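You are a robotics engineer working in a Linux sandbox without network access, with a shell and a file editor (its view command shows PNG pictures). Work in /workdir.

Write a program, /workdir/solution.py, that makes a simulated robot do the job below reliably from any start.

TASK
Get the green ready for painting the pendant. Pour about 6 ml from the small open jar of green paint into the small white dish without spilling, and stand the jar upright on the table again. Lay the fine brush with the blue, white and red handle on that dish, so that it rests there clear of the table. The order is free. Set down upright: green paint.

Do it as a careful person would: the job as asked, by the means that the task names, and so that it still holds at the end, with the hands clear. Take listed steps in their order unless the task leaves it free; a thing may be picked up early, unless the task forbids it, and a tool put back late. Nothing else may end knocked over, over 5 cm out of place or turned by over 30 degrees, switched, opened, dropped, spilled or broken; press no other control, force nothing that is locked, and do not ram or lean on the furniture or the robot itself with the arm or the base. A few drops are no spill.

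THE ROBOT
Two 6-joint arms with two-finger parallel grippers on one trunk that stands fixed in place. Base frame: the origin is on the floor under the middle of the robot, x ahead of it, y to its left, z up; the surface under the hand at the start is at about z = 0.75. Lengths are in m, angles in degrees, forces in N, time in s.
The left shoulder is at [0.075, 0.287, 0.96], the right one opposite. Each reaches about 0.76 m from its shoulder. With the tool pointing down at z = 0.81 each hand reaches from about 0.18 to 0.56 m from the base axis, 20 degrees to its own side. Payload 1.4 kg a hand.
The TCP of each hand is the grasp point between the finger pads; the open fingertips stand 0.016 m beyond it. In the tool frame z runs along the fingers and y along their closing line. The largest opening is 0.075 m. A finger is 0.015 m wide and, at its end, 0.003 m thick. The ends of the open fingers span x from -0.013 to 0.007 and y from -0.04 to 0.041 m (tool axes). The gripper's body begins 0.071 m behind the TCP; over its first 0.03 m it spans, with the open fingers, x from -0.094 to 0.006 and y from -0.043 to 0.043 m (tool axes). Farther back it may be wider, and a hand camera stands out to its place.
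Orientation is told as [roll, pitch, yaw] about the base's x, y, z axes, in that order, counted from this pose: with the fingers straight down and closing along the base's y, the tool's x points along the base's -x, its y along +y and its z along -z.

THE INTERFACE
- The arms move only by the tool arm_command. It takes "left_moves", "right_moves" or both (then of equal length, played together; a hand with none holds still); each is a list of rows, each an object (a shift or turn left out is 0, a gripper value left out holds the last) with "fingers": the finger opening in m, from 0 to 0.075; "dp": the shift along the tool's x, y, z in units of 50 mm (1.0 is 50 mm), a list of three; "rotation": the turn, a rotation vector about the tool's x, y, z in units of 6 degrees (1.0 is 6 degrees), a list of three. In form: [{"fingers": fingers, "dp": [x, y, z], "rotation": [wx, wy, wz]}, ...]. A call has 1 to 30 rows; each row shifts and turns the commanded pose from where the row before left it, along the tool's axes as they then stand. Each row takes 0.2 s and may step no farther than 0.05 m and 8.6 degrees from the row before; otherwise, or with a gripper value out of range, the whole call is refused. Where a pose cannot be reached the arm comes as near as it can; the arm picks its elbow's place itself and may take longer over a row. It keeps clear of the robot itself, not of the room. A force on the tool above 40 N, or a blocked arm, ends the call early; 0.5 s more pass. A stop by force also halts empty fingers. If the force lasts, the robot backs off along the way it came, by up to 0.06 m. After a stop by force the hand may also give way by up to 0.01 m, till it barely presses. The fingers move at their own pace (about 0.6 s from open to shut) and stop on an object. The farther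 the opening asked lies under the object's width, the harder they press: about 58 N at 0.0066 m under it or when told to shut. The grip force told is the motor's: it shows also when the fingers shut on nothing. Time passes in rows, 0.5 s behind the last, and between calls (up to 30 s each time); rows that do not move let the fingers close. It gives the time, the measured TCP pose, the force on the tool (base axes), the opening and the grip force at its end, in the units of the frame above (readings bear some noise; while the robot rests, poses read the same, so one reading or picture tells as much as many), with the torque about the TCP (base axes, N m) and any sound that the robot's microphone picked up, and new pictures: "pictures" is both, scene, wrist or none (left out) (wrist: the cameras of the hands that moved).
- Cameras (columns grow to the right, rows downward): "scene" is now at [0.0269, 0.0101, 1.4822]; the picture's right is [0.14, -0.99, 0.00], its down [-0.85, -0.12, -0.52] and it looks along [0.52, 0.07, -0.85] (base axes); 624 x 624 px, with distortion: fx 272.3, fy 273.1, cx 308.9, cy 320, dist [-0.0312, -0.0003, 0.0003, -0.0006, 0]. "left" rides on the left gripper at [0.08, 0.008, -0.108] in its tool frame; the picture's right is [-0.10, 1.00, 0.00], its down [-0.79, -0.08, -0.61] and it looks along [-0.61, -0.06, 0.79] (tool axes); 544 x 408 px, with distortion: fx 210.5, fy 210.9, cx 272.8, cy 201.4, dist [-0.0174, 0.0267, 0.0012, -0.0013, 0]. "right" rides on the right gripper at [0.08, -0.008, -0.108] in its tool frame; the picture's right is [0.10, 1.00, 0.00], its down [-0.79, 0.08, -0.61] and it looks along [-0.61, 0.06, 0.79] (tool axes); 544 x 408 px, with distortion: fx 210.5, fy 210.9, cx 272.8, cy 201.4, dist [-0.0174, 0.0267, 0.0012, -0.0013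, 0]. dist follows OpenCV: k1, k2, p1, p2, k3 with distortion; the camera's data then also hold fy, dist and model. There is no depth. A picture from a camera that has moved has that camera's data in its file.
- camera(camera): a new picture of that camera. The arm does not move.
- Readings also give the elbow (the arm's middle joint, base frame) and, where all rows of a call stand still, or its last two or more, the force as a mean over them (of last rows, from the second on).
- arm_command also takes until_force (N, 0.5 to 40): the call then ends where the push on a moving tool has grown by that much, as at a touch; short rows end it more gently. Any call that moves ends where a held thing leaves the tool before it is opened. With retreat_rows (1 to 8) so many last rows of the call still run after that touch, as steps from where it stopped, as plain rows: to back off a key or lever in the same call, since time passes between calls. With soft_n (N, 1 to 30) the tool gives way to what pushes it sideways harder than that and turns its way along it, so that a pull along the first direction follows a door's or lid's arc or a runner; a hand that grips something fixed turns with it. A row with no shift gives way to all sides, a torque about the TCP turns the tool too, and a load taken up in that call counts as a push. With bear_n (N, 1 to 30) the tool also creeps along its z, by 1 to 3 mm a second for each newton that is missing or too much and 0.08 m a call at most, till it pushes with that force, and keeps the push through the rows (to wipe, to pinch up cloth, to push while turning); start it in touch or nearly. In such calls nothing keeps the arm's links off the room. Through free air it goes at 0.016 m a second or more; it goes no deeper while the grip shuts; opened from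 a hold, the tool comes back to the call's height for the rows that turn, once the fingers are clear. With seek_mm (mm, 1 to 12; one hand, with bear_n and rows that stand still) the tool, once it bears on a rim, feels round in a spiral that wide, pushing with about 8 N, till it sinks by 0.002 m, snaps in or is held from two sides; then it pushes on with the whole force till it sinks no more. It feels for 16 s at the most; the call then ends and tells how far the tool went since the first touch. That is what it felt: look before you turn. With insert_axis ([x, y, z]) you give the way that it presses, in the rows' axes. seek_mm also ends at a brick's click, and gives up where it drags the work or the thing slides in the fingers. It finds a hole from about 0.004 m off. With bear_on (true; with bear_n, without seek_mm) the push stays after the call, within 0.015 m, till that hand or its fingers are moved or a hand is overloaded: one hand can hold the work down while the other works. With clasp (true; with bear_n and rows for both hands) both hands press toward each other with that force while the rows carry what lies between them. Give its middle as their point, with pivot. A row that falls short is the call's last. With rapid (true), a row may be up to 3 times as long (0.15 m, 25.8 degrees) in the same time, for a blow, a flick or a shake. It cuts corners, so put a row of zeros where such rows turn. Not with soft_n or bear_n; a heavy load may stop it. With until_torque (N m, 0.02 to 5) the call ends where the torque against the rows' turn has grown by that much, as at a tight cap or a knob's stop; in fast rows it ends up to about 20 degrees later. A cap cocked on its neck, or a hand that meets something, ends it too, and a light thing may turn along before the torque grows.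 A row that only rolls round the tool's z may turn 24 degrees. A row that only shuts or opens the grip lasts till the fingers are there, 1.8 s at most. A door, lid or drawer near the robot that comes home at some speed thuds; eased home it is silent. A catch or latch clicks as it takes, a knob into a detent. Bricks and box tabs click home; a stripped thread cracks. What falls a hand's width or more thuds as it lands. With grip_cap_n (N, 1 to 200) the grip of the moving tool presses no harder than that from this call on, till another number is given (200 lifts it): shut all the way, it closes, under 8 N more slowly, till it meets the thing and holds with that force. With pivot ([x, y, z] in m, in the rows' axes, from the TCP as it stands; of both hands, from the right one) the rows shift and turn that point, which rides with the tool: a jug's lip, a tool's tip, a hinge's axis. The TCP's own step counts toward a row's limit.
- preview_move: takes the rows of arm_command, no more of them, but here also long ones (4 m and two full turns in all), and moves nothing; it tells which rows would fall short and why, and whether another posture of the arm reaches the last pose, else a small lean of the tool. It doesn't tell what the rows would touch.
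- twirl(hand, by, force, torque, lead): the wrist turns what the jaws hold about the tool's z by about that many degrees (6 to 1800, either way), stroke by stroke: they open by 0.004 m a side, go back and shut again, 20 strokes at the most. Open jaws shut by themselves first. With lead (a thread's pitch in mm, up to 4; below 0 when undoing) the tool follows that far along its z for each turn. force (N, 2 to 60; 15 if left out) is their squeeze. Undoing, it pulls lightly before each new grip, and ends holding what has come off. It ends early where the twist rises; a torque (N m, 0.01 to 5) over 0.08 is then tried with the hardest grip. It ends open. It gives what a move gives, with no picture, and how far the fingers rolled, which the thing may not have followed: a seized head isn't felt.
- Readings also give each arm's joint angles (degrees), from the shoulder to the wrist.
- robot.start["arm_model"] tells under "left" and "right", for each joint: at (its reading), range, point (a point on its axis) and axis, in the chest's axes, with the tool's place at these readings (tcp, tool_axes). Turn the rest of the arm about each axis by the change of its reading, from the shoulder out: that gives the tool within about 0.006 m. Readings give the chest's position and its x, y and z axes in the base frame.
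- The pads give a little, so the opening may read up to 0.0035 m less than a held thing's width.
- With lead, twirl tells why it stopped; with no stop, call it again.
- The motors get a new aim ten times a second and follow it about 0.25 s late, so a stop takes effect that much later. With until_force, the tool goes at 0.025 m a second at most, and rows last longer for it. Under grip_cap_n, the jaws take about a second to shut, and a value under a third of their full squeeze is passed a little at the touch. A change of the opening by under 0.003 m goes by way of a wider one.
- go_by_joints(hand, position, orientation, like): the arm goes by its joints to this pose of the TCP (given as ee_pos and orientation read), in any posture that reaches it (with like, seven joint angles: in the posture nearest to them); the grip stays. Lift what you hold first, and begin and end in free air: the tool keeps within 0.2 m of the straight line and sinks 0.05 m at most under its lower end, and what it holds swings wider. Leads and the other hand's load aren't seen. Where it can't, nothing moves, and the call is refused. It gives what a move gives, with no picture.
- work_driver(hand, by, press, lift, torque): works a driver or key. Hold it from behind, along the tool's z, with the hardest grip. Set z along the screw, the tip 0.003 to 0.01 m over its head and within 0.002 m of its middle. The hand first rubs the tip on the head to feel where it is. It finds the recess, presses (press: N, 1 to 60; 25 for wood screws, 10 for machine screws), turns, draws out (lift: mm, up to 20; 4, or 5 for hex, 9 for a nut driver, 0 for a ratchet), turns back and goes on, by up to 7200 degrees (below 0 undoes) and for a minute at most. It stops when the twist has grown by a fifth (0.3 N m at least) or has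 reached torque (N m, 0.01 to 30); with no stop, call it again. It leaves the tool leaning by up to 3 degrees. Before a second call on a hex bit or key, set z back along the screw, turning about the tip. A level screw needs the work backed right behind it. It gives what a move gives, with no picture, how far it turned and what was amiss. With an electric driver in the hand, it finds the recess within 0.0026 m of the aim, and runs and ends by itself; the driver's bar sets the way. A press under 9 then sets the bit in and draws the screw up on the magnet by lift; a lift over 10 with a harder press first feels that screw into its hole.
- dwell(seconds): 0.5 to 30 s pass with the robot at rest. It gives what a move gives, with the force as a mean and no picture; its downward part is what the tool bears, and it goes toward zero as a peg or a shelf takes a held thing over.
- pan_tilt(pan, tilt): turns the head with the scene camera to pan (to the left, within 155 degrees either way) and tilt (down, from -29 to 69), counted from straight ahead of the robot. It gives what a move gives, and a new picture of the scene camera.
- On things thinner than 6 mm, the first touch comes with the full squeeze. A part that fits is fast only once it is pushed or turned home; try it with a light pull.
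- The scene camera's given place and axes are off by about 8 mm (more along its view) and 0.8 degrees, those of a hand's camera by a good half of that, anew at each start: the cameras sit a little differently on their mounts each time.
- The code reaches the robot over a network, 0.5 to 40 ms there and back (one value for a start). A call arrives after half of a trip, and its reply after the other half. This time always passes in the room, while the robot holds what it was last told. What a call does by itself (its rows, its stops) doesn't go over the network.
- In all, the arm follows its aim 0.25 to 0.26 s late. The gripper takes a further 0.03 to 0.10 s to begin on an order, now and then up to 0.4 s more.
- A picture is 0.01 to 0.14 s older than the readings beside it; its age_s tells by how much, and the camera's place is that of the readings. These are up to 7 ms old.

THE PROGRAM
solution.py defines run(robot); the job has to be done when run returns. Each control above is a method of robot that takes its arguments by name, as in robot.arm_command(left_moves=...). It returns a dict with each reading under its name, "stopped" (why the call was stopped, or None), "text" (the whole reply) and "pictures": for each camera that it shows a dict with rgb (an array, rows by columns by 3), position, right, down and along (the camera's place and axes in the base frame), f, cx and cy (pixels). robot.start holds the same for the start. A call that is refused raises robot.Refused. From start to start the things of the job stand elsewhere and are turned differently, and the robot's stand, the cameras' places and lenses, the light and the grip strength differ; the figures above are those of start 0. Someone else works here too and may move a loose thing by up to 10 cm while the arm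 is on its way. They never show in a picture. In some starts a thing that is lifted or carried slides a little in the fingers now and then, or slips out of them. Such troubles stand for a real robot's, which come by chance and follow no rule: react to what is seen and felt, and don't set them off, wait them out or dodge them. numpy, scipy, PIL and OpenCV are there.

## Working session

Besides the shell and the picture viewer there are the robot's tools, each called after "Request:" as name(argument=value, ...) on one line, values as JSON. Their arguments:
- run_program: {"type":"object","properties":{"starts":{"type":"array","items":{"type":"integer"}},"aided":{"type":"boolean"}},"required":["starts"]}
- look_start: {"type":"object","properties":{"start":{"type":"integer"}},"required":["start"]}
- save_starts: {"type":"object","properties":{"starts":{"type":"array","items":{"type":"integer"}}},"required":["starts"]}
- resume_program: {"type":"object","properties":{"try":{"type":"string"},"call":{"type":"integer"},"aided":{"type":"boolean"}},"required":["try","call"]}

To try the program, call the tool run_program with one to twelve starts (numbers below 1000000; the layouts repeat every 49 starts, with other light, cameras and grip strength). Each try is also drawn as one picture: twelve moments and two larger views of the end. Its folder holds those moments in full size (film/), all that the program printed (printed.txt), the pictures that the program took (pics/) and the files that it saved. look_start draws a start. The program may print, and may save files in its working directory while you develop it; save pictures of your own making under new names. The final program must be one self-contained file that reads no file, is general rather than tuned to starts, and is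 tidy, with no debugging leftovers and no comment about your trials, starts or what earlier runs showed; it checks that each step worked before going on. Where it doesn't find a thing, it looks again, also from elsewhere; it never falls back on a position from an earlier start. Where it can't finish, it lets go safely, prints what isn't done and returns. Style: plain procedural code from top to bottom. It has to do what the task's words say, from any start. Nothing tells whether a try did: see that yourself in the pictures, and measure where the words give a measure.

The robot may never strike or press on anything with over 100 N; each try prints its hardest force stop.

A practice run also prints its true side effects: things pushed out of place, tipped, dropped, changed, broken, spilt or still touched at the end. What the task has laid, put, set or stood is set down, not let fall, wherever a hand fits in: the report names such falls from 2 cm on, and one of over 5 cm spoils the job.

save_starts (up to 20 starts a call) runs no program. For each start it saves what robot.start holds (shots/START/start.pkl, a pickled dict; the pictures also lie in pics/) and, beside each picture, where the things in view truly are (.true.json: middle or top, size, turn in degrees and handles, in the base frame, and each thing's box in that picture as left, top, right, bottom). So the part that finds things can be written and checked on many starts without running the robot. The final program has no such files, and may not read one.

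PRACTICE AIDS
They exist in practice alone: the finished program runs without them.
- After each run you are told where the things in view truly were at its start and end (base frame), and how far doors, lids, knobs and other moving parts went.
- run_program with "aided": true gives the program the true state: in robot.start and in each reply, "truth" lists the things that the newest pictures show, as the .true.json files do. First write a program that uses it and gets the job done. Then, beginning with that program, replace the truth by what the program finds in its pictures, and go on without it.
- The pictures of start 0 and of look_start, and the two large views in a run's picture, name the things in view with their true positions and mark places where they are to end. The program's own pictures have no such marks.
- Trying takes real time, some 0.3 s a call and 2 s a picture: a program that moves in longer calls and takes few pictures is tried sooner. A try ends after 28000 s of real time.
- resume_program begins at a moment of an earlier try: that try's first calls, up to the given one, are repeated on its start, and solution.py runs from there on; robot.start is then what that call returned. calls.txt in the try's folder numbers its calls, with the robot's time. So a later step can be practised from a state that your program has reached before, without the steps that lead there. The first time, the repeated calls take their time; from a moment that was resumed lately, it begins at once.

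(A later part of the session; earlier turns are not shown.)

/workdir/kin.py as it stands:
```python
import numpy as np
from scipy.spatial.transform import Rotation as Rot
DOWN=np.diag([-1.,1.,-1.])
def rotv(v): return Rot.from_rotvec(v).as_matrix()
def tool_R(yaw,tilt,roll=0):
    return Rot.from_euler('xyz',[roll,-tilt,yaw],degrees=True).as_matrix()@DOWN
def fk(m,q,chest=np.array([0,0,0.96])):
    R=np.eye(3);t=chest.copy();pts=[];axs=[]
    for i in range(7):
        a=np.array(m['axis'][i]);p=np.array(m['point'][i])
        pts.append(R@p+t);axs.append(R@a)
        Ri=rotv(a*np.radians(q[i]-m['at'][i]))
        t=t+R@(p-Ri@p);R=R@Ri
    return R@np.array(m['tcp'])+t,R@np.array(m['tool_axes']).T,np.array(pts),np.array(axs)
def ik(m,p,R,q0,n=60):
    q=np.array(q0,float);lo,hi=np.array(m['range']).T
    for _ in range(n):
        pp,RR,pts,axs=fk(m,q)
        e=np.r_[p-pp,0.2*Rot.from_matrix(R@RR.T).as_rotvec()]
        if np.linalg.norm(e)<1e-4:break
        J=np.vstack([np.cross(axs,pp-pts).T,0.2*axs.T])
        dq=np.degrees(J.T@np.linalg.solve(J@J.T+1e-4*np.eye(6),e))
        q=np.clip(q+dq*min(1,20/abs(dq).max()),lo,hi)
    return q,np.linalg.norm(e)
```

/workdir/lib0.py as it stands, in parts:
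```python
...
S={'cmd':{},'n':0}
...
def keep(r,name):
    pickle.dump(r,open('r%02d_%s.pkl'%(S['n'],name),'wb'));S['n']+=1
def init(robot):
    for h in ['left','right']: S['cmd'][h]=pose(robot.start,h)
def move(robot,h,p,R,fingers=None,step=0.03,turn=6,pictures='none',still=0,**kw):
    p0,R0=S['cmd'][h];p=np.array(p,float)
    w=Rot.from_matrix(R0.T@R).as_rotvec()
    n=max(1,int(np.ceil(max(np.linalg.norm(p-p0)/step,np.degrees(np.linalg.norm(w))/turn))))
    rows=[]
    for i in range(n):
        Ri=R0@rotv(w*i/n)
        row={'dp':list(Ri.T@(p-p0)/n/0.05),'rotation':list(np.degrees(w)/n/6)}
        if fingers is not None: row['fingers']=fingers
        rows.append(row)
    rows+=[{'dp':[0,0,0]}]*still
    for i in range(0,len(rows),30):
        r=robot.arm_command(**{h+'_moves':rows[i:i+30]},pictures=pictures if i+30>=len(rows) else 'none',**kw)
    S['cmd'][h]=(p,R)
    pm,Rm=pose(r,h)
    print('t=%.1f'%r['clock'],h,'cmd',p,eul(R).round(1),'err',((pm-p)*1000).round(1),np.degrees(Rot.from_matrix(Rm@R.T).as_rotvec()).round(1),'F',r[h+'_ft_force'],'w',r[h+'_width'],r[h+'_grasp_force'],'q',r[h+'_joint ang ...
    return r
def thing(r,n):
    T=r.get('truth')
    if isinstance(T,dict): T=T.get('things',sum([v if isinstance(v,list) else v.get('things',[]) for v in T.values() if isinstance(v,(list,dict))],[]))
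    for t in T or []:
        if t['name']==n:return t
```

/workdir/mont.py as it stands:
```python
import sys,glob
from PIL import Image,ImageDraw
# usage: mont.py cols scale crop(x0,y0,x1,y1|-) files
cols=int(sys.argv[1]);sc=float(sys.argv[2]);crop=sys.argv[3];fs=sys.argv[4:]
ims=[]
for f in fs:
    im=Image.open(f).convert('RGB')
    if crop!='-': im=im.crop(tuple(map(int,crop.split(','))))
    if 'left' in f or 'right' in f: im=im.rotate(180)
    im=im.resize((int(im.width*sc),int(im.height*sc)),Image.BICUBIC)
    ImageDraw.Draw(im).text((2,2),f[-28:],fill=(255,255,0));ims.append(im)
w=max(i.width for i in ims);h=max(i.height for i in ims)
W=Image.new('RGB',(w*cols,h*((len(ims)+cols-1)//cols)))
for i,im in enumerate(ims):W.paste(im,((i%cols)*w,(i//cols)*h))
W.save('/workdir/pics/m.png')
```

```bash
cd /workdir; cut -c1-230 runs/005_start11/printed.txt | head -20; python3 -c "
import pickle
for n in ['r04_t0','r05_t30','r06_t45']:
    r=pickle.load(open('runs/005_start11/%s.pkl'%n,'rb'));print([l for l in r['text'].split('\n') if not l.startswith(('left_','right_','chest','head'))], [k for k in r if not k.startswith(('left_','right_','chest','head'))])
"; cd runs/005_start11/pics; python3 /workdir/mont.py 3 1 - 003_right.png 004_right.png 005_right.png 007_right.png 009_right.png 010_left.png
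```

```text
t=3.4 left cmd [0.38 0.19 0.87] [  0. -20. -80.] err [ 1.  -1.5  4. ] [ 0.2 -0.7  0.1] F [-1.2, -0.2, 2.9] w 0.0748 0.1 q [17.1, 14.3, 0.0, 112.2, 43.5, 72.7, -61.4] None
t=5.9 right cmd [ 0.3839 -0.1296  0.8579] [ -0. -40.  40.] err [ 1.2 -0.2  3.6] [-0.2 -0.5 -0.4] F [-3.3, 0.1, 2.3] w 0.075 0.1 q [24.9, 5.2, 0.0, 134.7, 0.7, 80.9, -11.6] None
t=7.1 right cmd [ 0.4233 -0.0965  0.7966] [ -0. -40.  40.] err [-3.2 -1.1  1.6] [-0.2  0.1  0. ] F [-2.8, -2.9, 2.4] w 0.075 0.1 q [27.1, 24.3, 0.0, 128.1, -11.4, 81.8, -10.0] None
t=8.6 right cmd [ 0.443 -0.08   0.762] [ -0. -40.  40.] err [-2.9 -2.4  4.6] [-0.2  0.1  0. ] F [-6.5, -5.1, 6.0] w 0.075 0.0 q [27.8, 33.7, 0.0, 122.5, -15.4, 82.2, -9.5] None
t=12.4 right cmd [ 0.443 -0.08   0.762] [ -0. -40.  40.] err [1.5 0.5 4.8] [ 0.5 -0.5  0.2] F [-1.0, -1.3, 1.2] w 0.029 26.1 q [27.7, 34.2, 0.0, 121.9, -16.2, 81.9, -9.5] None
{'name': 'green paint jar', 'centre': [0.445, -0.083, 0.769], 'size': [0.031, 0.031, 0.037], 'yaw': -117.0, 'tilt': 0, 'foot_top_z': [0.75, 0.787]}
t=14.4 right cmd [ 0.443 -0.08   0.826] [ -0. -40.  40.] err [-3.9 -3.2 -9.1] [-0.5  1.2  0.2] F [-1.1, -0.4, -3.5] w 0.029 27.1 q [27.6, 25.4, 0.0, 119.5, -2.9, 81.9, -9.6] None
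{'name': 'green paint jar', 'centre': [0.438, -0.086, 0.818], 'size': [0.031, 0.031, 0.037], 'yaw': -117.0, 'tilt': 2, 'foot_top_z': [0.799, 0.837]}
t=20.9 right cmd [0.385  0.0567 0.805 ] [  0. -40. 120.] err [ 2.2 -2.5  2.1] [-0.1 -0.2 -0.9] F [-3.3, -2.3, 1.0] w 0.029 26.2 q [38.7, 49.5, 0.0, 76.4, 46.1, 50.9, -77.6] None
0 {'name': 'green paint jar', 'centre': [0.39, 0.051, 0.808], 'size': [0.031, 0.031, 0.037], 'yaw': -39.0, 'tilt': 1, 'foot_top_z': [0.789, 0.827]} {'name': 'mixing dish', 'centre': [0.375, 0.074, 0.763], 'size': [0.088, 0.086, 0.
t=25.1 right cmd [0.3894 0.049  0.8138] [  0. -10. 120.] err [0.3 0.7 2.3] [2.4 1.4 0.2] F [-3.7, -5.2, -0.3] w 0.029 26.4 q [47.4, 53.2, 0.0, 63.4, 59.5, 77.8, -72.4] None
30 {'name': 'green paint jar', 'centre': [0.391, 0.048, 0.816], 'size': [0.031, 0.031, 0.037], 'yaw': -36.0, 'tilt': 27, 'foot_top_z': [0.79, 0.841]} {'name': 'mixing dish', 'centre': [0.375, 0.074, 0.763], 'size': [0.088, 0.086, 
t=26.0 right cmd [0.3907 0.0469 0.8046] [  0.   5. 120.] err [-1.   2.8 11.5] [15.4  8.9  0.2] F [-4.2, -5.3, -1.0] w 0.029 26.6 q [47.4, 53.2, 0.0, 63.4, 59.5, 77.8, -72.4] None
45 {'name': 'green paint jar', 'centre': [0.391, 0.048, 0.816], 'size': [0.031, 0.031, 0.037], 'yaw': -36.0, 'tilt': 27, 'foot_top_z': [0.79, 0.841]} {'name': 'mixing dish', 'centre': [0.375, 0.074, 0.763], 'size': [0.088, 0.086, 
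t=26.8 right cmd [0.391  0.0462 0.8088] [  0.  15. 120.] err [-1.3  3.6  7.3] [24.1 13.9  0.2] F [-4.1, -4.1, -0.1] w 0.029 26.8 q [47.4, 53.2, 0.0, 63.4, 59.5, 77.8, -72.4] None
55 {'name': 'green paint jar', 'centre': [0.391, 0.048, 0.816], 'size': [0.031, 0.031, 0.037], 'yaw': -36.0, 'tilt': 27, 'foot_top_z': [0.79, 0.841]} {'name': 'mixing dish', 'centre': [0.375, 0.074, 0.763], 'size': [0.088, 0.086, 
t=29.9 right cmd [0.3911 0.0461 0.8109] [  0.  20. 120.] err [-1.3  3.7  5.2] [28.4 16.4  0.2] F [-3.8, -4.3, -1.1] w 0.029 26.0 q [47.4, 53.3, 0.0, 63.3, 59.5, 77.8, -72.4] None
60 {'name': 'green paint jar', 'centre': [0.391, 0.048, 0.816], 'size': [0.031, 0.031, 0.037], 'yaw': -36.0, 'tilt': 27, 'foot_top_z': [0.79, 0.841]} {'name': 'mixing dish', 'centre': [0.375, 0.074, 0.763], 'size': [0.088, 0.086, 
t=32.9 right cmd [0.3911 0.0462 0.813 ] [  0.  25. 120.] err [-1.2  3.7  3. ] [32.7 19.   0.2] F [-4.5, -3.8, 0.5] w 0.029 26.3 q [47.4, 53.3, 0.0, 63.3, 59.5, 77.8, -72.4] None
65 {'name': 'green paint jar', 'centre': [0.391, 0.048, 0.816], 'size': [0.031, 0.031, 0.037], 'yaw': -36.0, 'tilt': 27, 'foot_top_z': [0.79, 0.841]} {'name': 'mixing dish', 'centre': [0.375, 0.074, 0.763], 'size': [0.088, 0.086, 
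['clock: 20.9', "right joints allow a turn about the tool's z of: [200.0, -30.0]"] ['stopped', 'text', 'clock', "right joints allow a turn about the tool's z of", 'truth', 'pictures']
['clock: 25.1', "right joints allow a turn about the tool's z of: [0.0, 0.0]"] ['stopped', 'text', 'clock', "right joints allow a turn about the tool's z of", 'truth', 'pictures']
['clock: 26.0', 'right hand out of reach, approached as far as the arm can: row 1 (row 1: the arm would meet the other arm; short by 0.002 m and 4.0 degrees)', "right joints allow a turn about the tool's z of: [0.0, 0.0]"] ['stopped', 'text', 'clock', 'right hand out of reach, approached as far as the arm can', "right joints allow a turn about the tool's z of", 'truth', 'pictures']Traceback (most recent call last):
  File "/workdir/mont.py", line 7, in <module>
    im=Image.open(f).convert('RGB')
       ~~~~~~~~~~^^^
    fp = builtins.open(filename, "rb")
FileNotFoundError: [Errno 2] No such file or directory: '003_right.png'
```

View /workdir/pics/m.png

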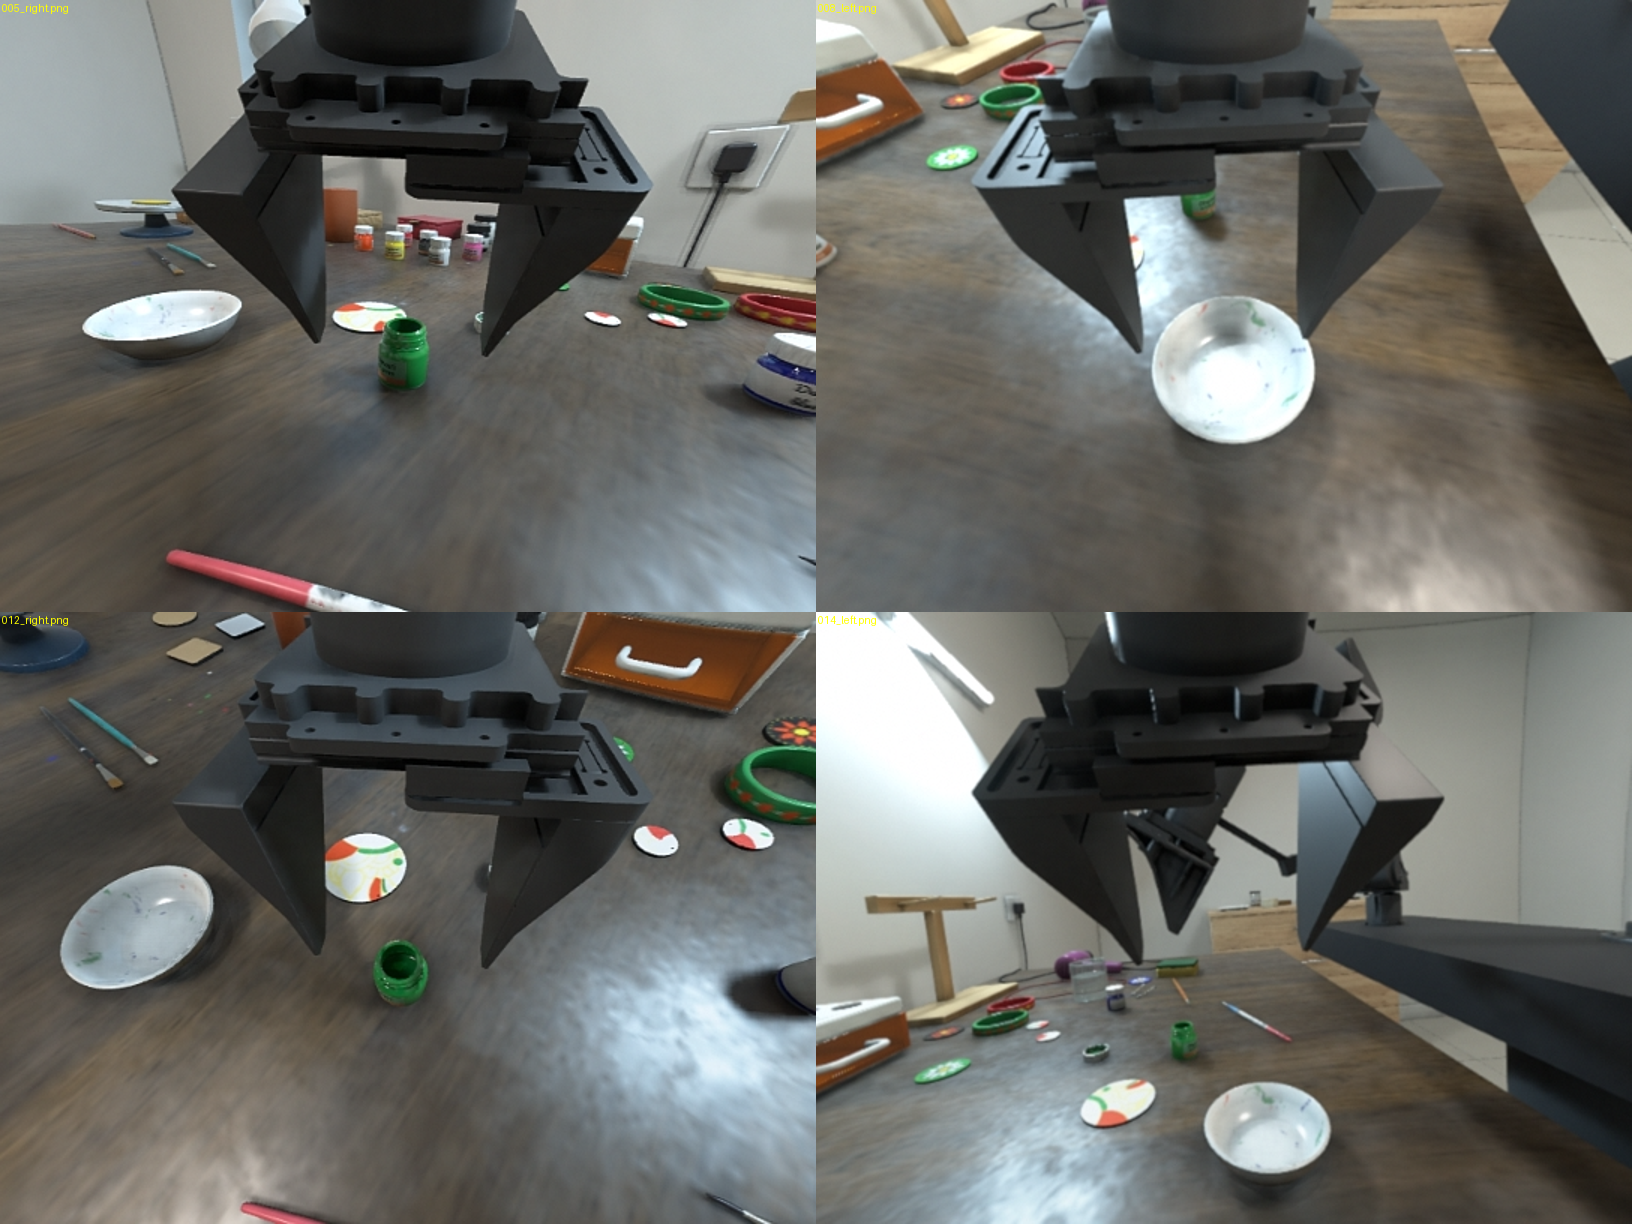

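```bash
cd /workdir; python3 - <<'E'
s=open('lib0.py').read()
s=s.replace("""else 'none',**kw)
""","""else 'none',**kw)
        ex=[l for l in r['text'].split('\\n') if not l.startswith(('left_','right_','chest','head','clock')) and 'joints allow' not in l]
        if ex: print('  !!',ex)
        if 'out of reach' in r['text'] and S.get('strict',True): raise SystemExit
""")
open('lib0.py','w').write(s)
E
cat kin.py lib0.py > solution.py; cat >> solution.py <<'E'
def run(robot):
    init(robot)
    J=np.array([0.443,-0.08,0.766]);D=np.array([0.375,0.074,0.776])
    r=move(robot,'right',[0.3,-0.3,0.95],tool_R(30,20))
    h='left'
    yaw=-45;R=tool_R(yaw,40)
    r=move(robot,h,J-R[:,2]*0.14,R)
    r=move(robot,h,J-R[:,2]*0.04,R,pictures='wrist');keep(r,'pre')
    r=move(robot,h,J-[0,0,0.004],R,step=0.01,pictures='both');keep(r,'at')
    r=move(robot,h,J-[0,0,0.004],R,fingers=0,still=5,grip_cap_n=30,pictures='wrist');keep(r,'grip')
    print(thing(r,'green paint jar'))
    r=move(robot,h,J+[0,0,0.08],R,step=0.01,pictures='wrist');keep(r,'lift')
    print(thing(r,'green paint jar'))
    lip=R.T@(np.array([np.cos(np.radians(yaw))*0.012,np.sin(np.radians(yaw))*0.012,0.021]))
    yaw=55
    u=np.array([np.cos(np.radians(yaw)),np.sin(np.radians(yaw)),0])
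    for a in [0,40,50,60,65,70,75,80,85,90,95,100,110]:
        R=tool_R(yaw,40-a)
        r=move(robot,h,D-0.008*u+[0,0,0.06 if a<40 else 0.035]-R@lip,R,step=0.015,turn=4,still=10,pictures='both')
        if a==0: move(robot,'right',[0.39,-0.06,0.85],tool_R(95,15))
        r['pictures'].update(robot.camera(camera='right')['pictures'])
        keep(r,'t%d'%a)
        t=thing(r,'green paint jar');print(a,t['centre'],t['tilt'])
    R=tool_R(yaw,40)
    move(robot,'right',[0.3,-0.3,0.95],tool_R(30,20))
    r=move(robot,h,D-0.008*u+[0,0,0.06]-R@lip,R,step=0.015,turn=6)
    R=tool_R(-45,40)
    r=move(robot,h,J+[0,0,0.08],R,step=0.02)
    r=move(robot,h,J-[0,0,0.004],R,step=0.01)
    r=move(robot,h,J-[0,0,0.004],R,fingers=0.075,still=3)
    r=move(robot,h,J-R[:,2]*0.12,R)
    r=move(robot,'left',D+[0,0.0,0.03],tool_R(-70,0),pictures='both');keep(r,'c')
E
```

```text
(no output)
```

Request:
run_program(starts=[11], aided=true)

```text
start 11: the program ran to its end; ended at 24 s after 9 calls; force stops 0; side effects: jar green is still touched; picture: runs/006_start11/film.png
truly, at the start (base frame, m): green paint jar middle [0.443, -0.08, 0.768], turned -114.0 degrees; mixing dish middle [0.375, 0.074, 0.763], turned 171.0 degrees; work table top [0.715, 0.0, 0.75], turned -90.0 degrees; fine paint brush middle [0.351, -0.169, 0.753], turned -66.0 degrees; half-painted pendant middle [0.5, -0.001, 0.751], turned -90.0 degrees; flat paint brush middle [0.455, 0.335, 0.754], turned -98.0 degrees; resin brush middle [0.488, 0.335, 0.753], turned -94.0 degrees; green paint jar lid middle [0.552, -0.097, 0.755], turned -90.0 degrees; wooden liner brush middle [0.465, -0.345, 0.753], turned 103.0 degrees; blue paint jar lid middle [0.575, -0.275, 0.785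], turned -80.0 degrees; blue paint jar middle [0.575, -0.275, 0.768], turned -80.0 degrees
truly, at the end (base frame, m): green paint jar middle [0.367, 0.058, 0.818], turned -16.0 degrees; mixing dish middle [0.375, 0.074, 0.763], turned 171.0 degrees; work table top [0.715, 0.0, 0.75], turned -90.0 degrees; fine paint brush middle [0.351, -0.169, 0.753], turned -66.0 degrees; half-painted pendant middle [0.5, -0.001, 0.751], turned -90.0 degrees; green paint jar lid middle [0.552, -0.097, 0.755], turned -90.0 degrees; wooden liner brush middle [0.465, -0.345, 0.753], turned 103.0 degrees; blue paint jar lid middle [0.575, -0.275, 0.785], turned -80.0 degrees; blue paint jar middle [0.575, -0.275, 0.768], turned -80.0 degrees; flat paint brush middle [0.455, 0.335, 0.754], turned -98.0 degrees; cotton bud middle [0.535, -0.36, 0.752], turned 70.0 degrees; resin brush middle [0.488, 0.335, 0.753], turned -94.0 degrees; red and white earring middle [0.647, -0.174, 0.751], turned 122.0 degrees; yellow paint jar lid middle [0.705, 0.128, 0.785], turned -68.0 degrees; yellow paint jar middle [0.705, 0.128, 0.768], turned -68.0 degrees; white paint jar lid middle [0.722, 0.055, 0.785], turned -98.0 degrees
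t=2.1 right cmd [ 0.3  -0.3   0.95] [  0. -20.  30.] err [ 2.  -0.6  0.6] [-0.2  0.1 -0.1] F [1.4, -0.8, 1.1] w 0.075 0.0 q [-2.0, -14.0, 0.0, 123.1, 53.9, 79.8, -30.3] None
t=4.6 left cmd [ 0.3794 -0.0164  0.8732] [  0. -40. -45.] err [2.6 0.6 5. ] [-0.5 -0.2  0.7] F [-2.8, 2.4, 1.8] w 0.0748 0.1 q [44.4, 19.2, 0.0, 112.9, 7.4, 89.9, 0.2] None
t=6.0 left cmd [ 0.4248 -0.0618  0.7966] [  0. -40. -45.] err [-1.1  3.3  1.9] [0.  0.3 0.6] F [-2.7, 4.1, 1.3] w 0.0748 0.0 q [44.6, 39.8, 0.0, 100.9, -0.4, 90.0, 0.2] None
t=7.5 left cmd [ 0.443 -0.08   0.762] [  0. -40. -45.] err [-0.1  1.  10.9] [-0.4 -0.1  0.3] F [-7.7, 7.8, 6.1] w 0.0747 0.0 q [44.6, 47.9, 0.0, 92.9, -1.1, 89.8, 0.1] None
t=11.3 left cmd [ 0.443 -0.08   0.762] [  0. -40. -45.] err [ 2.3 -3.8 10.6] [-1.3 -0.5 -0.1] F [-0.7, 2.4, 3.5] w 0.029 26.8 q [44.7, 48.5, 0.0, 92.5, -2.3, 89.3, 0.1] None
{'name': 'green paint jar', 'centre': [0.447, -0.076, 0.769], 'size': [0.031, 0.031, 0.037], 'yaw': -114.0, 'tilt': 0, 'foot_top_z': [0.75, 0.787]}
t=13.7 left cmd [ 0.443 -0.08   0.846] [  0. -40. -45.] err [ -3.    2.8 -12.5] [ 0.5  1.3 -0.1] F [0.6, 0.3, -3.1] w 0.029 26.3 q [44.6, 40.9, 0.0, 88.9, 11.4, 89.3, -0.1] None
{'name': 'green paint jar', 'centre': [0.441, -0.071, 0.828], 'size': [0.031, 0.031, 0.037], 'yaw': -114.0, 'tilt': 3, 'foot_top_z': [0.809, 0.847]}
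t=21.8 left cmd [0.3635 0.0576 0.815 ] [ -0. -40.  55.] err [ 0.6 -1.3  2.1] [-0.2 -0.3 -0.7] F [-2.3, 3.3, 0.3] w 0.029 26.2 q [49.3, 40.0, 0.0, 91.3, 59.5, 128.8, 107.6] None
  !! ['right hand out of reach, approached as far as the arm can: row 7 (row 7: the arm would meet the other arm; short by 0.018 m and 4.0 degrees)']
```

```bash
cd /workdir; sed -i "s/\[0.39,-0.06,0.85\],tool_R(95,15)/[0.42,-0.10,0.86],tool_R(100,35)/" solution.py
```

```text
(no output)
```

Request:
run_program(starts=[11], aided=true)

```text
start 11: the program ran to its end; ended at 24 s after 9 calls; force stops 0; side effects: jar green is still touched; picture: runs/007_start11/film.png
truly, at the start (base frame, m): green paint jar middle [0.443, -0.08, 0.768], turned -114.0 degrees; mixing dish middle [0.375, 0.074, 0.763], turned 171.0 degrees; work table top [0.715, 0.0, 0.75], turned -90.0 degrees; fine paint brush middle [0.351, -0.169, 0.753], turned -66.0 degrees; half-painted pendant middle [0.5, -0.001, 0.751], turned -90.0 degrees; flat paint brush middle [0.455, 0.335, 0.754], turned -98.0 degrees; resin brush middle [0.488, 0.335, 0.753], turned -94.0 degrees; green paint jar lid middle [0.552, -0.097, 0.755], turned -90.0 degrees; wooden liner brush middle [0.465, -0.345, 0.753], turned 103.0 degrees; blue paint jar lid middle [0.575, -0.275, 0.785], turned -80.0 degrees; blue paint jar middle [0.575, -0.275, 0.768], turned -80.0 degrees
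truly, at the end (base frame, m): green paint jar middle [0.367, 0.058, 0.818], turned -15.0 degrees; mixing dish middle [0.375, 0.074, 0.763], turned 171.0 degrees; work table top [0.715, 0.0, 0.75], turned -90.0 degrees; fine paint brush middle [0.351, -0.169, 0.753], turned -66.0 degrees; half-painted pendant middle [0.5, -0.001, 0.751], turned -90.0 degrees; green paint jar lid middle [0.552, -0.097, 0.755], turned -90.0 degrees; wooden liner brush middle [0.465, -0.345, 0.753], turned 103.0 degrees; red and white earring middle [0.647, -0.174, 0.751], turned 122.0 degrees; flat paint brush middle [0.455, 0.335, 0.754], turned -98.0 degrees; resin brush middle [0.488, 0.335, 0.753], turned -94.0 degrees; cotton bud middle [0.558, -0.385, 0.752], turned 81.0 degrees; red and green earring middle [0.688, -0.226, 0.751], turned -70.0 degrees; yellow paint jar lid middle [0.705, 0.128, 0.785], turned -68.0 degrees; yellow paint jar middle [0.705, 0.128, 0.768], turned -68.0 degrees; white paint jar lid middle [0.722, 0.055, 0.785], turned -98.0 degrees; white paint jar middle [0.722, 0.055, 0.768], turned -98.0 degrees
t=2.1 right cmd [ 0.3  -0.3   0.95] [  0. -20.  30.] err [ 2.  -0.6  0.6] [-0.2  0.1 -0.1] F [1.4, -0.8, 1.1] w 0.075 0.0 q [-2.0, -14.0, 0.0, 123.1, 53.9, 79.8, -30.3] None
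t=4.6 left cmd [ 0.3794 -0.0164  0.8732] [  0. -40. -45.] err [2.6 0.6 5. ] [-0.5 -0.2  0.7] F [-2.8, 2.4, 1.8] w 0.0748 0.1 q [44.4, 19.2, 0.0, 112.9, 7.4, 89.9, 0.2] None
t=6.0 left cmd [ 0.4248 -0.0618  0.7966] [  0. -40. -45.] err [-1.1  3.2  2.5] [-0.   0.2  0.6] F [-4.1, 5.0, 2.1] w 0.0748 0.0 q [44.6, 39.7, 0.0, 101.0, -0.5, 90.0, 0.2] None
t=7.5 left cmd [ 0.443 -0.08   0.762] [  0. -40. -45.] err [-0.1  0.9 11. ] [-0.3  0.   0.3] F [-7.5, 8.3, 6.1] w 0.0747 0.0 q [44.7, 48.0, 0.0, 92.8, -1.0, 89.8, 0.1] None
t=11.1 left cmd [ 0.443 -0.08   0.762] [  0. -40. -45.] err [ 2.3 -3.3 10.6] [-1.2 -0.4 -0. ] F [-1.8, 1.9, 3.8] w 0.0293 26.1 q [44.6, 48.4, 0.0, 92.5, -2.1, 89.3, 0.1] None
{'name': 'green paint jar', 'centre': [0.447, -0.076, 0.769], 'size': [0.031, 0.031, 0.037], 'yaw': -114.0, 'tilt': 2, 'foot_top_z': [0.75, 0.788]}
t=13.5 left cmd [ 0.443 -0.08   0.846] [  0. -40. -45.] err [ -2.6   3.1 -12.4] [0.9 1.2 0. ] F [-0.1, -0.2, -3.9] w 0.0293 26.2 q [44.6, 41.0, 0.0, 88.6, 11.8, 89.5, -0.2] None
{'name': 'green paint jar', 'centre': [0.442, -0.07, 0.828], 'size': [0.031, 0.031, 0.037], 'yaw': -114.0, 'tilt': 3, 'foot_top_z': [0.809, 0.848]}
t=21.6 left cmd [0.3635 0.0576 0.815 ] [ -0. -40.  55.] err [ 0.6 -1.7  2. ] [-0.1 -0.4 -0.5] F [-2.4, 3.0, -0.8] w 0.0293 26.0 q [49.3, 40.1, 0.0, 91.2, 59.7, 128.8, 107.8] None
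  !! ['right hand out of reach, approached as far as the arm can: row 10 (row 10: the arm would meet the other arm; short by 0.014 m and 4.0 degrees)']
```

```bash
cd /workdir; python3 - <<'E'
s=open('solution.py').read()
s=s.replace("if a==0: move(robot,'right',[0.42,-0.10,0.86],tool_R(100,35))","if a==50: move(robot,'right',[0.39,-0.09,0.86],tool_R(95,20))")
s=s.replace("    init(robot)\n    J=","    init(robot);S['strict']=False\n    J=")
s=s.replace("and S.get('strict',True)","and (S.get('strict',True) or h=='left')")
open('solution.py','w').write(s)
E
```

```text
(no output)
```

Request:
run_program(starts=[11], aided=true)

```text
start 11: the program ran to its end; ended at 82 s after 41 calls; force stops 0; side effects: none; picture: runs/008_start11/film.png
truly, at the start (base frame, m): green paint jar middle [0.443, -0.08, 0.768], turned -114.0 degrees; mixing dish middle [0.375, 0.074, 0.763], turned 171.0 degrees; work table top [0.715, 0.0, 0.75], turned -90.0 degrees; fine paint brush middle [0.351, -0.169, 0.753], turned -66.0 degrees; half-painted pendant middle [0.5, -0.001, 0.751], turned -90.0 degrees; flat paint brush middle [0.455, 0.335, 0.754], turned -98.0 degrees; resin brush middle [0.488, 0.335, 0.753], turned -94.0 degrees; green paint jar lid middle [0.552, -0.097, 0.755], turned -90.0 degrees; wooden liner brush middle [0.465, -0.345, 0.753], turned 103.0 degrees; blue paint jar lid middle [0.575, -0.275, 0.785], turned -80.0 degrees; blue paint jar middle [0.575, -0.275, 0.768], turned -80.0 degrees
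truly, at the end (base frame, m): green paint jar middle [0.445, -0.078, 0.768], turned -114.0 degrees; mixing dish middle [0.375, 0.074, 0.763], turned 171.0 degrees; work table top [0.715, 0.0, 0.75], turned -90.0 degrees; fine paint brush middle [0.351, -0.169, 0.753], turned -66.0 degrees; half-painted pendant middle [0.5, -0.001, 0.751], turned -90.0 degrees; green paint jar lid middle [0.552, -0.097, 0.755], turned -90.0 degrees; wooden liner brush middle [0.465, -0.345, 0.753], turned 103.0 degrees; flat paint brush middle [0.455, 0.335, 0.754], turned -98.0 degrees; cotton bud middle [0.535, -0.36, 0.752], turned 70.0 degrees; blue paint jar lid middle [0.575, -0.275, 0.785], turned -80.0 degrees; sponge middle [0.48, -0.5, 0.766]; blue paint jar middle [0.575, -0.275, 0.768], turned -80.0 degrees; yellow paint jar lid middle [0.705, 0.128, 0.785], turned -68.0 degrees; cotton bud middle [0.558, -0.385, 0.752], turned 81.0 degrees; yellow paint jar middle [0.705, 0.128, 0.768], turned -68.0 degrees; white paint jar lid middle [0.722, 0.055, 0.785], turned -98.0 degrees
, 0.0, 94.1, 50.4, 57.1, 73.4] None
75 [0.359, 0.051, 0.814] 72
t=47.3 left cmd [0.3574 0.0488 0.8192] [ 0. 40. 55.] err [ 0.2 -0.4 -0.6] [ 0.6 -0.8 -0.4] F [-3.8, 0.3, 1.0] w 0.0289 32.2 q [20.1, 47.0, 0.0, 92.7, 52.2, 52.5, 70.5] None
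80 [0.359, 0.051, 0.816] 77
t=50.3 left cmd [0.3578 0.0495 0.8211] [-0. 45. 55.] err [ 0.5 -0.1  0.4] [ 0.6 -0.8 -0.5] F [-3.4, 0.5, 0.6] w 0.0289 31.8 q [18.8, 49.6, 0.0, 90.5, 55.2, 48.1, 67.3] None
85 [0.359, 0.052, 0.819] 82
t=53.3 left cmd [0.3584 0.0502 0.823 ] [ 0. 50. 55.] err [ 0.2 -0.2 -0. ] [ 0.4 -0.7 -0.3] F [-3.2, -1.0, 1.5] w 0.0289 32.1 q [17.7, 52.7, 0.0, 88.2, 58.3, 43.7, 64.0] None
90 [0.36, 0.052, 0.82] 87
t=56.3 left cmd [0.359  0.0512 0.8248] [ 0. 55. 55.] err [-0.5 -0.5 -0.2] [ 0.6 -0.8 -0.3] F [-4.5, -0.3, 1.4] w 0.0289 32.4 q [16.8, 55.8, 0.0, 85.5, 62.1, 39.8, 60.2] None
95 [0.36, 0.053, 0.822] 92
t=59.3 left cmd [0.3597 0.0522 0.8265] [ 0. 60. 55.] err [ 0.2 -0.6 -0.6] [ 0.4 -0.8 -0.6] F [-3.2, 0.1, 0.7] w 0.0289 32.0 q [16.0, 59.8, 0.0, 81.7, 67.5, 35.8, 55.2] None
100 [0.361, 0.053, 0.823] 98
t=62.6 left cmd [0.3614 0.0546 0.8295] [ 0. 70. 55.] err [-0.8 -0.1  0.3] [ 0.4 -0.6 -0.7] F [-4.0, -0.6, 0.9] w 0.0289 31.9 q [14.9, 68.7, 0.0, 72.9, 81.5, 29.0, 42.8] None
110 [0.361, 0.056, 0.827] 108
t=65.4 right cmd [ 0.3  -0.3   0.95] [  0. -20.  30.] err [ 1.5  1.8 -0.8] [0.3 0.1 0.6] F [1.4, 0.6, 0.2] w 0.075 0.0 q [-1.8, -14.1, 0.0, 123.5, 53.5, 79.2, -30.6] None
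t=69.7 left cmd [0.3635 0.0576 0.815 ] [ -0. -40.  55.] err [-0.9  0.2  0.2] [-0.5  0.3 -0. ] F [-2.2, 4.3, 0.4] w 0.0289 32.6 q [49.0, 40.1, 0.0, 91.5, 59.7, 128.0, 107.9] None
t=73.7 left cmd [ 0.443 -0.08   0.846] [  0. -40. -45.] err [-2.4 -1.4  1.2] [-0.  -0.2  0. ] F [-5.0, 2.9, -1.1] w 0.0289 31.9 q [45.1, 39.5, 0.0, 88.8, 11.5, 90.2, 0.0] None
t=76.0 left cmd [ 0.443 -0.08   0.762] [  0. -40. -45.] err [ 1.  -4.3 10.8] [-0.5 -0.7  0.1] F [-2.2, 0.3, 3.8] w 0.0289 32.2 q [45.1, 48.6, 0.0, 92.1, -1.4, 90.3, 0.1] None
t=78.2 left cmd [ 0.443 -0.08   0.762] [  0. -40. -45.] err [ 3.8 -2.6 13.1] [-0.  -1.4  0.5] F [0.7, -0.1, 1.0] w 0.0747 0.1 q [45.1, 48.3, 0.0, 92.1, -1.4, 91.1, -0.2] None
t=79.7 left cmd [ 0.3885 -0.0255  0.8579] [  0. -40. -45.] err [ 2.4 -2.8 -4.9] [ 0.3 -0.3  0.1] F [4.3, -4.1, -1.3] w 0.0747 0.0 q [44.9, 25.0, 0.0, 110.8, 4.2, 90.3, -0.3] None
t=81.9 left cmd [0.375 0.074 0.806] [  0.   0. -70.] err [-0.8 -2.4  2.8] [-0.5 -0.1 -0.4] F [-3.3, 3.3, 0.4] w 0.0747 0.0 q [39.2, 41.7, 0.0, 87.2, 50.7, 89.6, -31.1] None
```

```bash
cd /workdir; grep -E '^[0-9]+ \[|!!' runs/008_start11/printed.txt | cut -c1-200; cat > t2.py <<'E'
import pickle,glob
from PIL import Image,ImageDraw
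fs=sorted(glob.glob('runs/008_start11/r*_t*.pkl'))[2:]
W=Image.new('RGB',(1680,1260))
for i,f in enumerate(fs):
    r=pickle.load(open(f,'rb'))
    a=Image.fromarray(r['pictures']['left']['rgb']).rotate(180).crop((202,120,342,260)).resize((280,280),Image.BICUBIC)
    b=Image.fromarray(r['pictures']['right']['rgb']).rotate(180).crop((222,130,322,230)).resize((280,280),Image.BICUBIC)
    ImageDraw.Draw(a).text((2,2),f[-10:])
    W.paste(a,((i%3)*560,(i//3)*280));W.paste(b,((i%3)*560+280,(i//3)*280))
r=pickle.load(open(glob.glob('runs/008_start11/r*_c.pkl')[0],'rb'))
W.paste(Image.fromarray(r['pictures']['left']['rgb']).rotate(180).crop((202,160,362,310)).resize((448,420),Image.BICUBIC),(1120,840))
W.save('pics/m.png')
E
python3 t2.py
```

```text
0 [0.366, 0.059, 0.818] 3
40 [0.358, 0.053, 0.8] 37
50 [0.358, 0.052, 0.806] 47
60 [0.358, 0.051, 0.809] 57
65 [0.358, 0.05, 0.81] 62
70 [0.358, 0.051, 0.813] 67
75 [0.359, 0.051, 0.814] 72
80 [0.359, 0.051, 0.816] 77
85 [0.359, 0.052, 0.819] 82
90 [0.36, 0.052, 0.82] 87
95 [0.36, 0.053, 0.822] 92
100 [0.361, 0.053, 0.823] 98
110 [0.361, 0.056, 0.827] 108
```

View /workdir/pics/m.png

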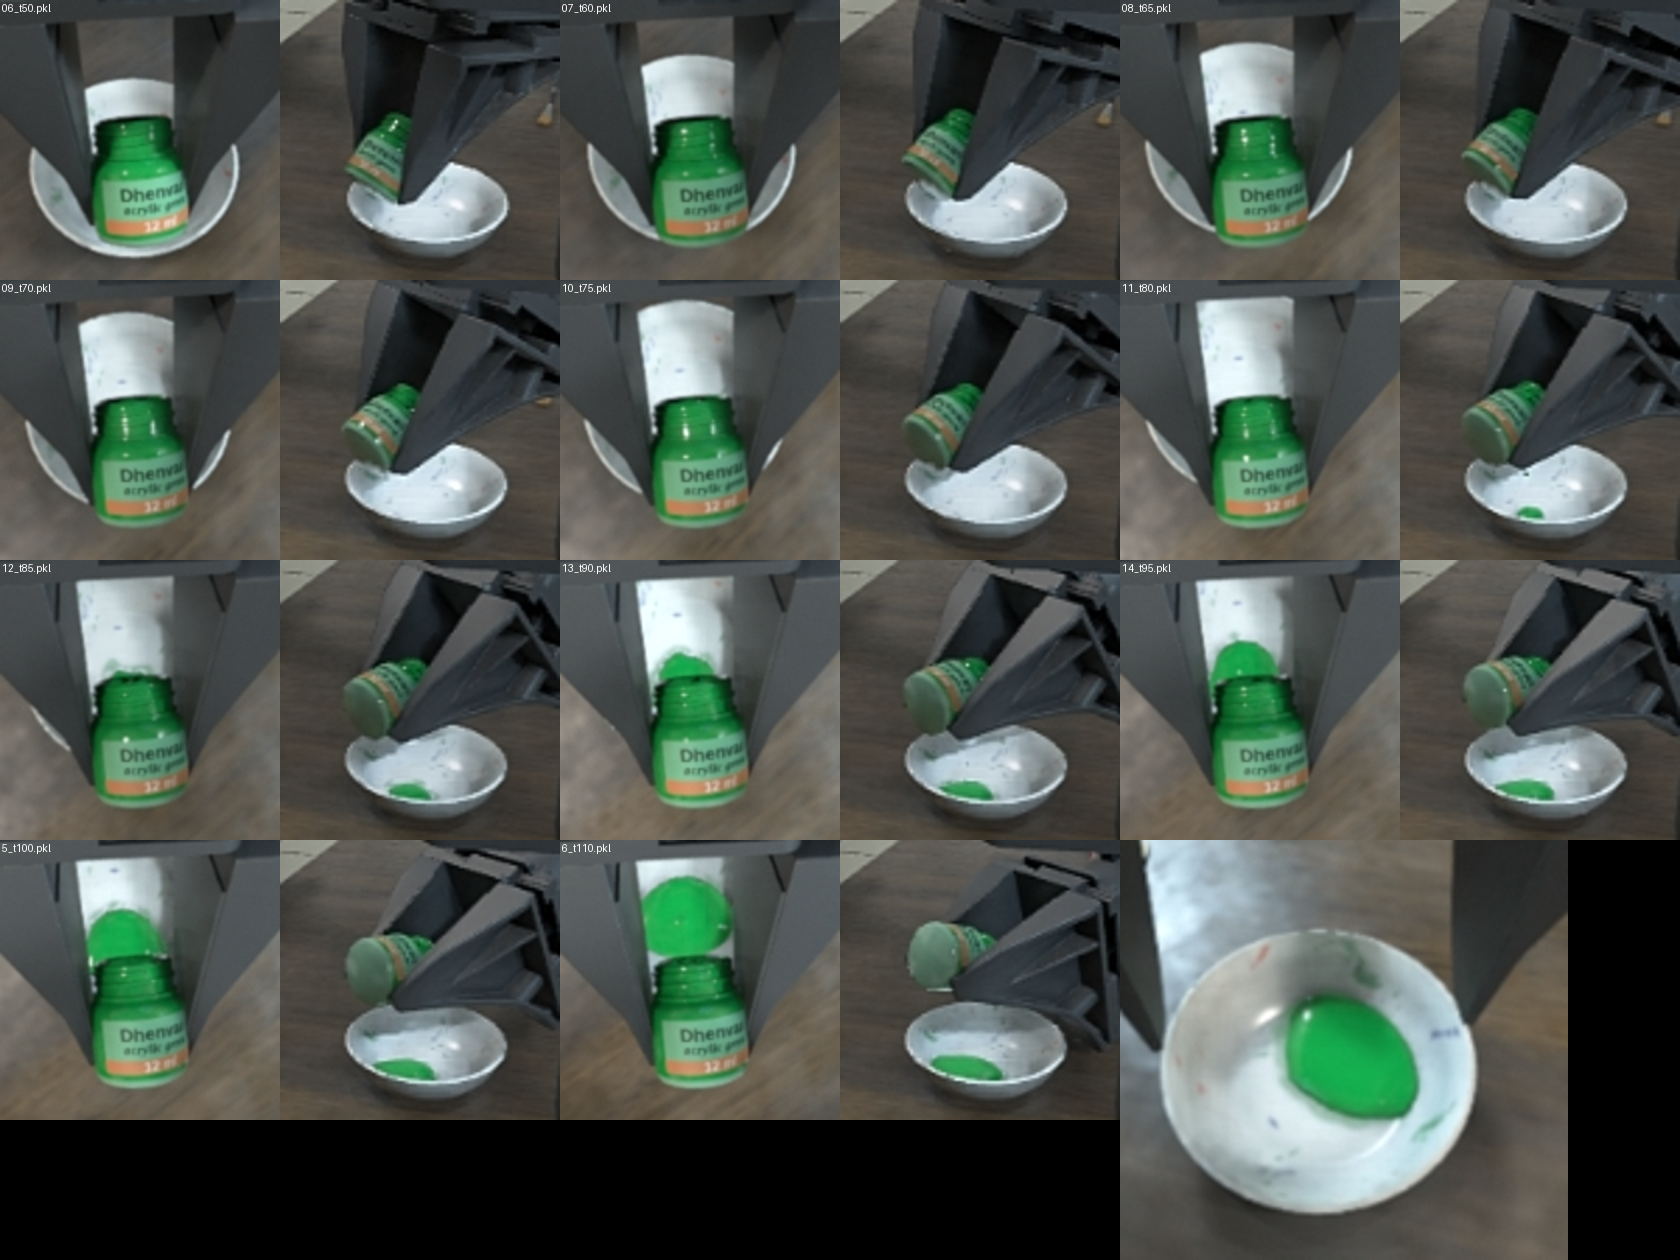

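```bash
cd /workdir
cat kin.py lib0.py > solution.py; cat >> solution.py <<'E'
def run(robot):
    init(robot)
    J=np.array([0.443,-0.08,0.766]);D=np.array([0.375,0.074,0.776])
    r=move(robot,'right',[0.3,-0.3,0.95],tool_R(30,20))
    h='left'
    yaw=-45;R=tool_R(yaw,40)
    r=move(robot,h,J-R[:,2]*0.14,R)
    r=move(robot,h,J-R[:,2]*0.04,R)
    r=move(robot,h,J-[0,0,0.004],R,step=0.01)
    r=move(robot,h,J-[0,0,0.004],R,fingers=0,still=5,grip_cap_n=30)
    r=move(robot,h,J+[0,0,0.08],R,step=0.01,pictures='wrist');keep(r,'lift')
    lip=R.T@(np.array([np.cos(np.radians(yaw))*0.012,np.sin(np.radians(yaw))*0.012,0.021]))
    yaw=55
    u=np.array([np.cos(np.radians(yaw)),np.sin(np.radians(yaw)),0])
    R=tool_R(yaw,40)
    move(robot,h,D+[0,0,0.06]-R@lip,R,step=0.015,turn=4)
    def look(n):
        R=tool_R(yaw,-5)
        r=move(robot,h,D+[0,0,0.04]-R@lip,R,step=0.015,turn=8)
        r=move(robot,h,D+0.04*u+[0,0,0.06],R,step=0.015,turn=6,pictures='both');keep(r,n+'a')
        robot.dwell(seconds=15)
        r=robot.camera(camera=h);keep(r,n+'b')
        r=move(robot,h,D+[0,0,0.04]-R@lip,R,step=0.015,turn=8)
    look('empty')
    for a,n in [(90,3),(90,5),(100,3),(100,5),(110,3),(110,6)]:
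        R=tool_R(yaw,-25)
        move(robot,h,D+[0,0,0.03]-R@lip,R,step=0.015,turn=6)
        R=tool_R(yaw,40-a)
        r=move(robot,h,D+[0,0,0.03]-R@lip,R,step=0.015,turn=4,pictures='wrist');keep(r,'t%d'%a)
        t=thing(r,'green paint jar');print(a,t['centre'],t['tilt'])
        for i in range(n):
            robot.dwell(seconds=2)
            r=robot.camera(camera=h);keep(r,'t%d'%a)
        R=tool_R(yaw,-25)
        move(robot,h,D+[0,0,0.03]-R@lip,R,step=0.015,turn=8)
        look('after%d'%a)
E
```

```text
(no output)
```

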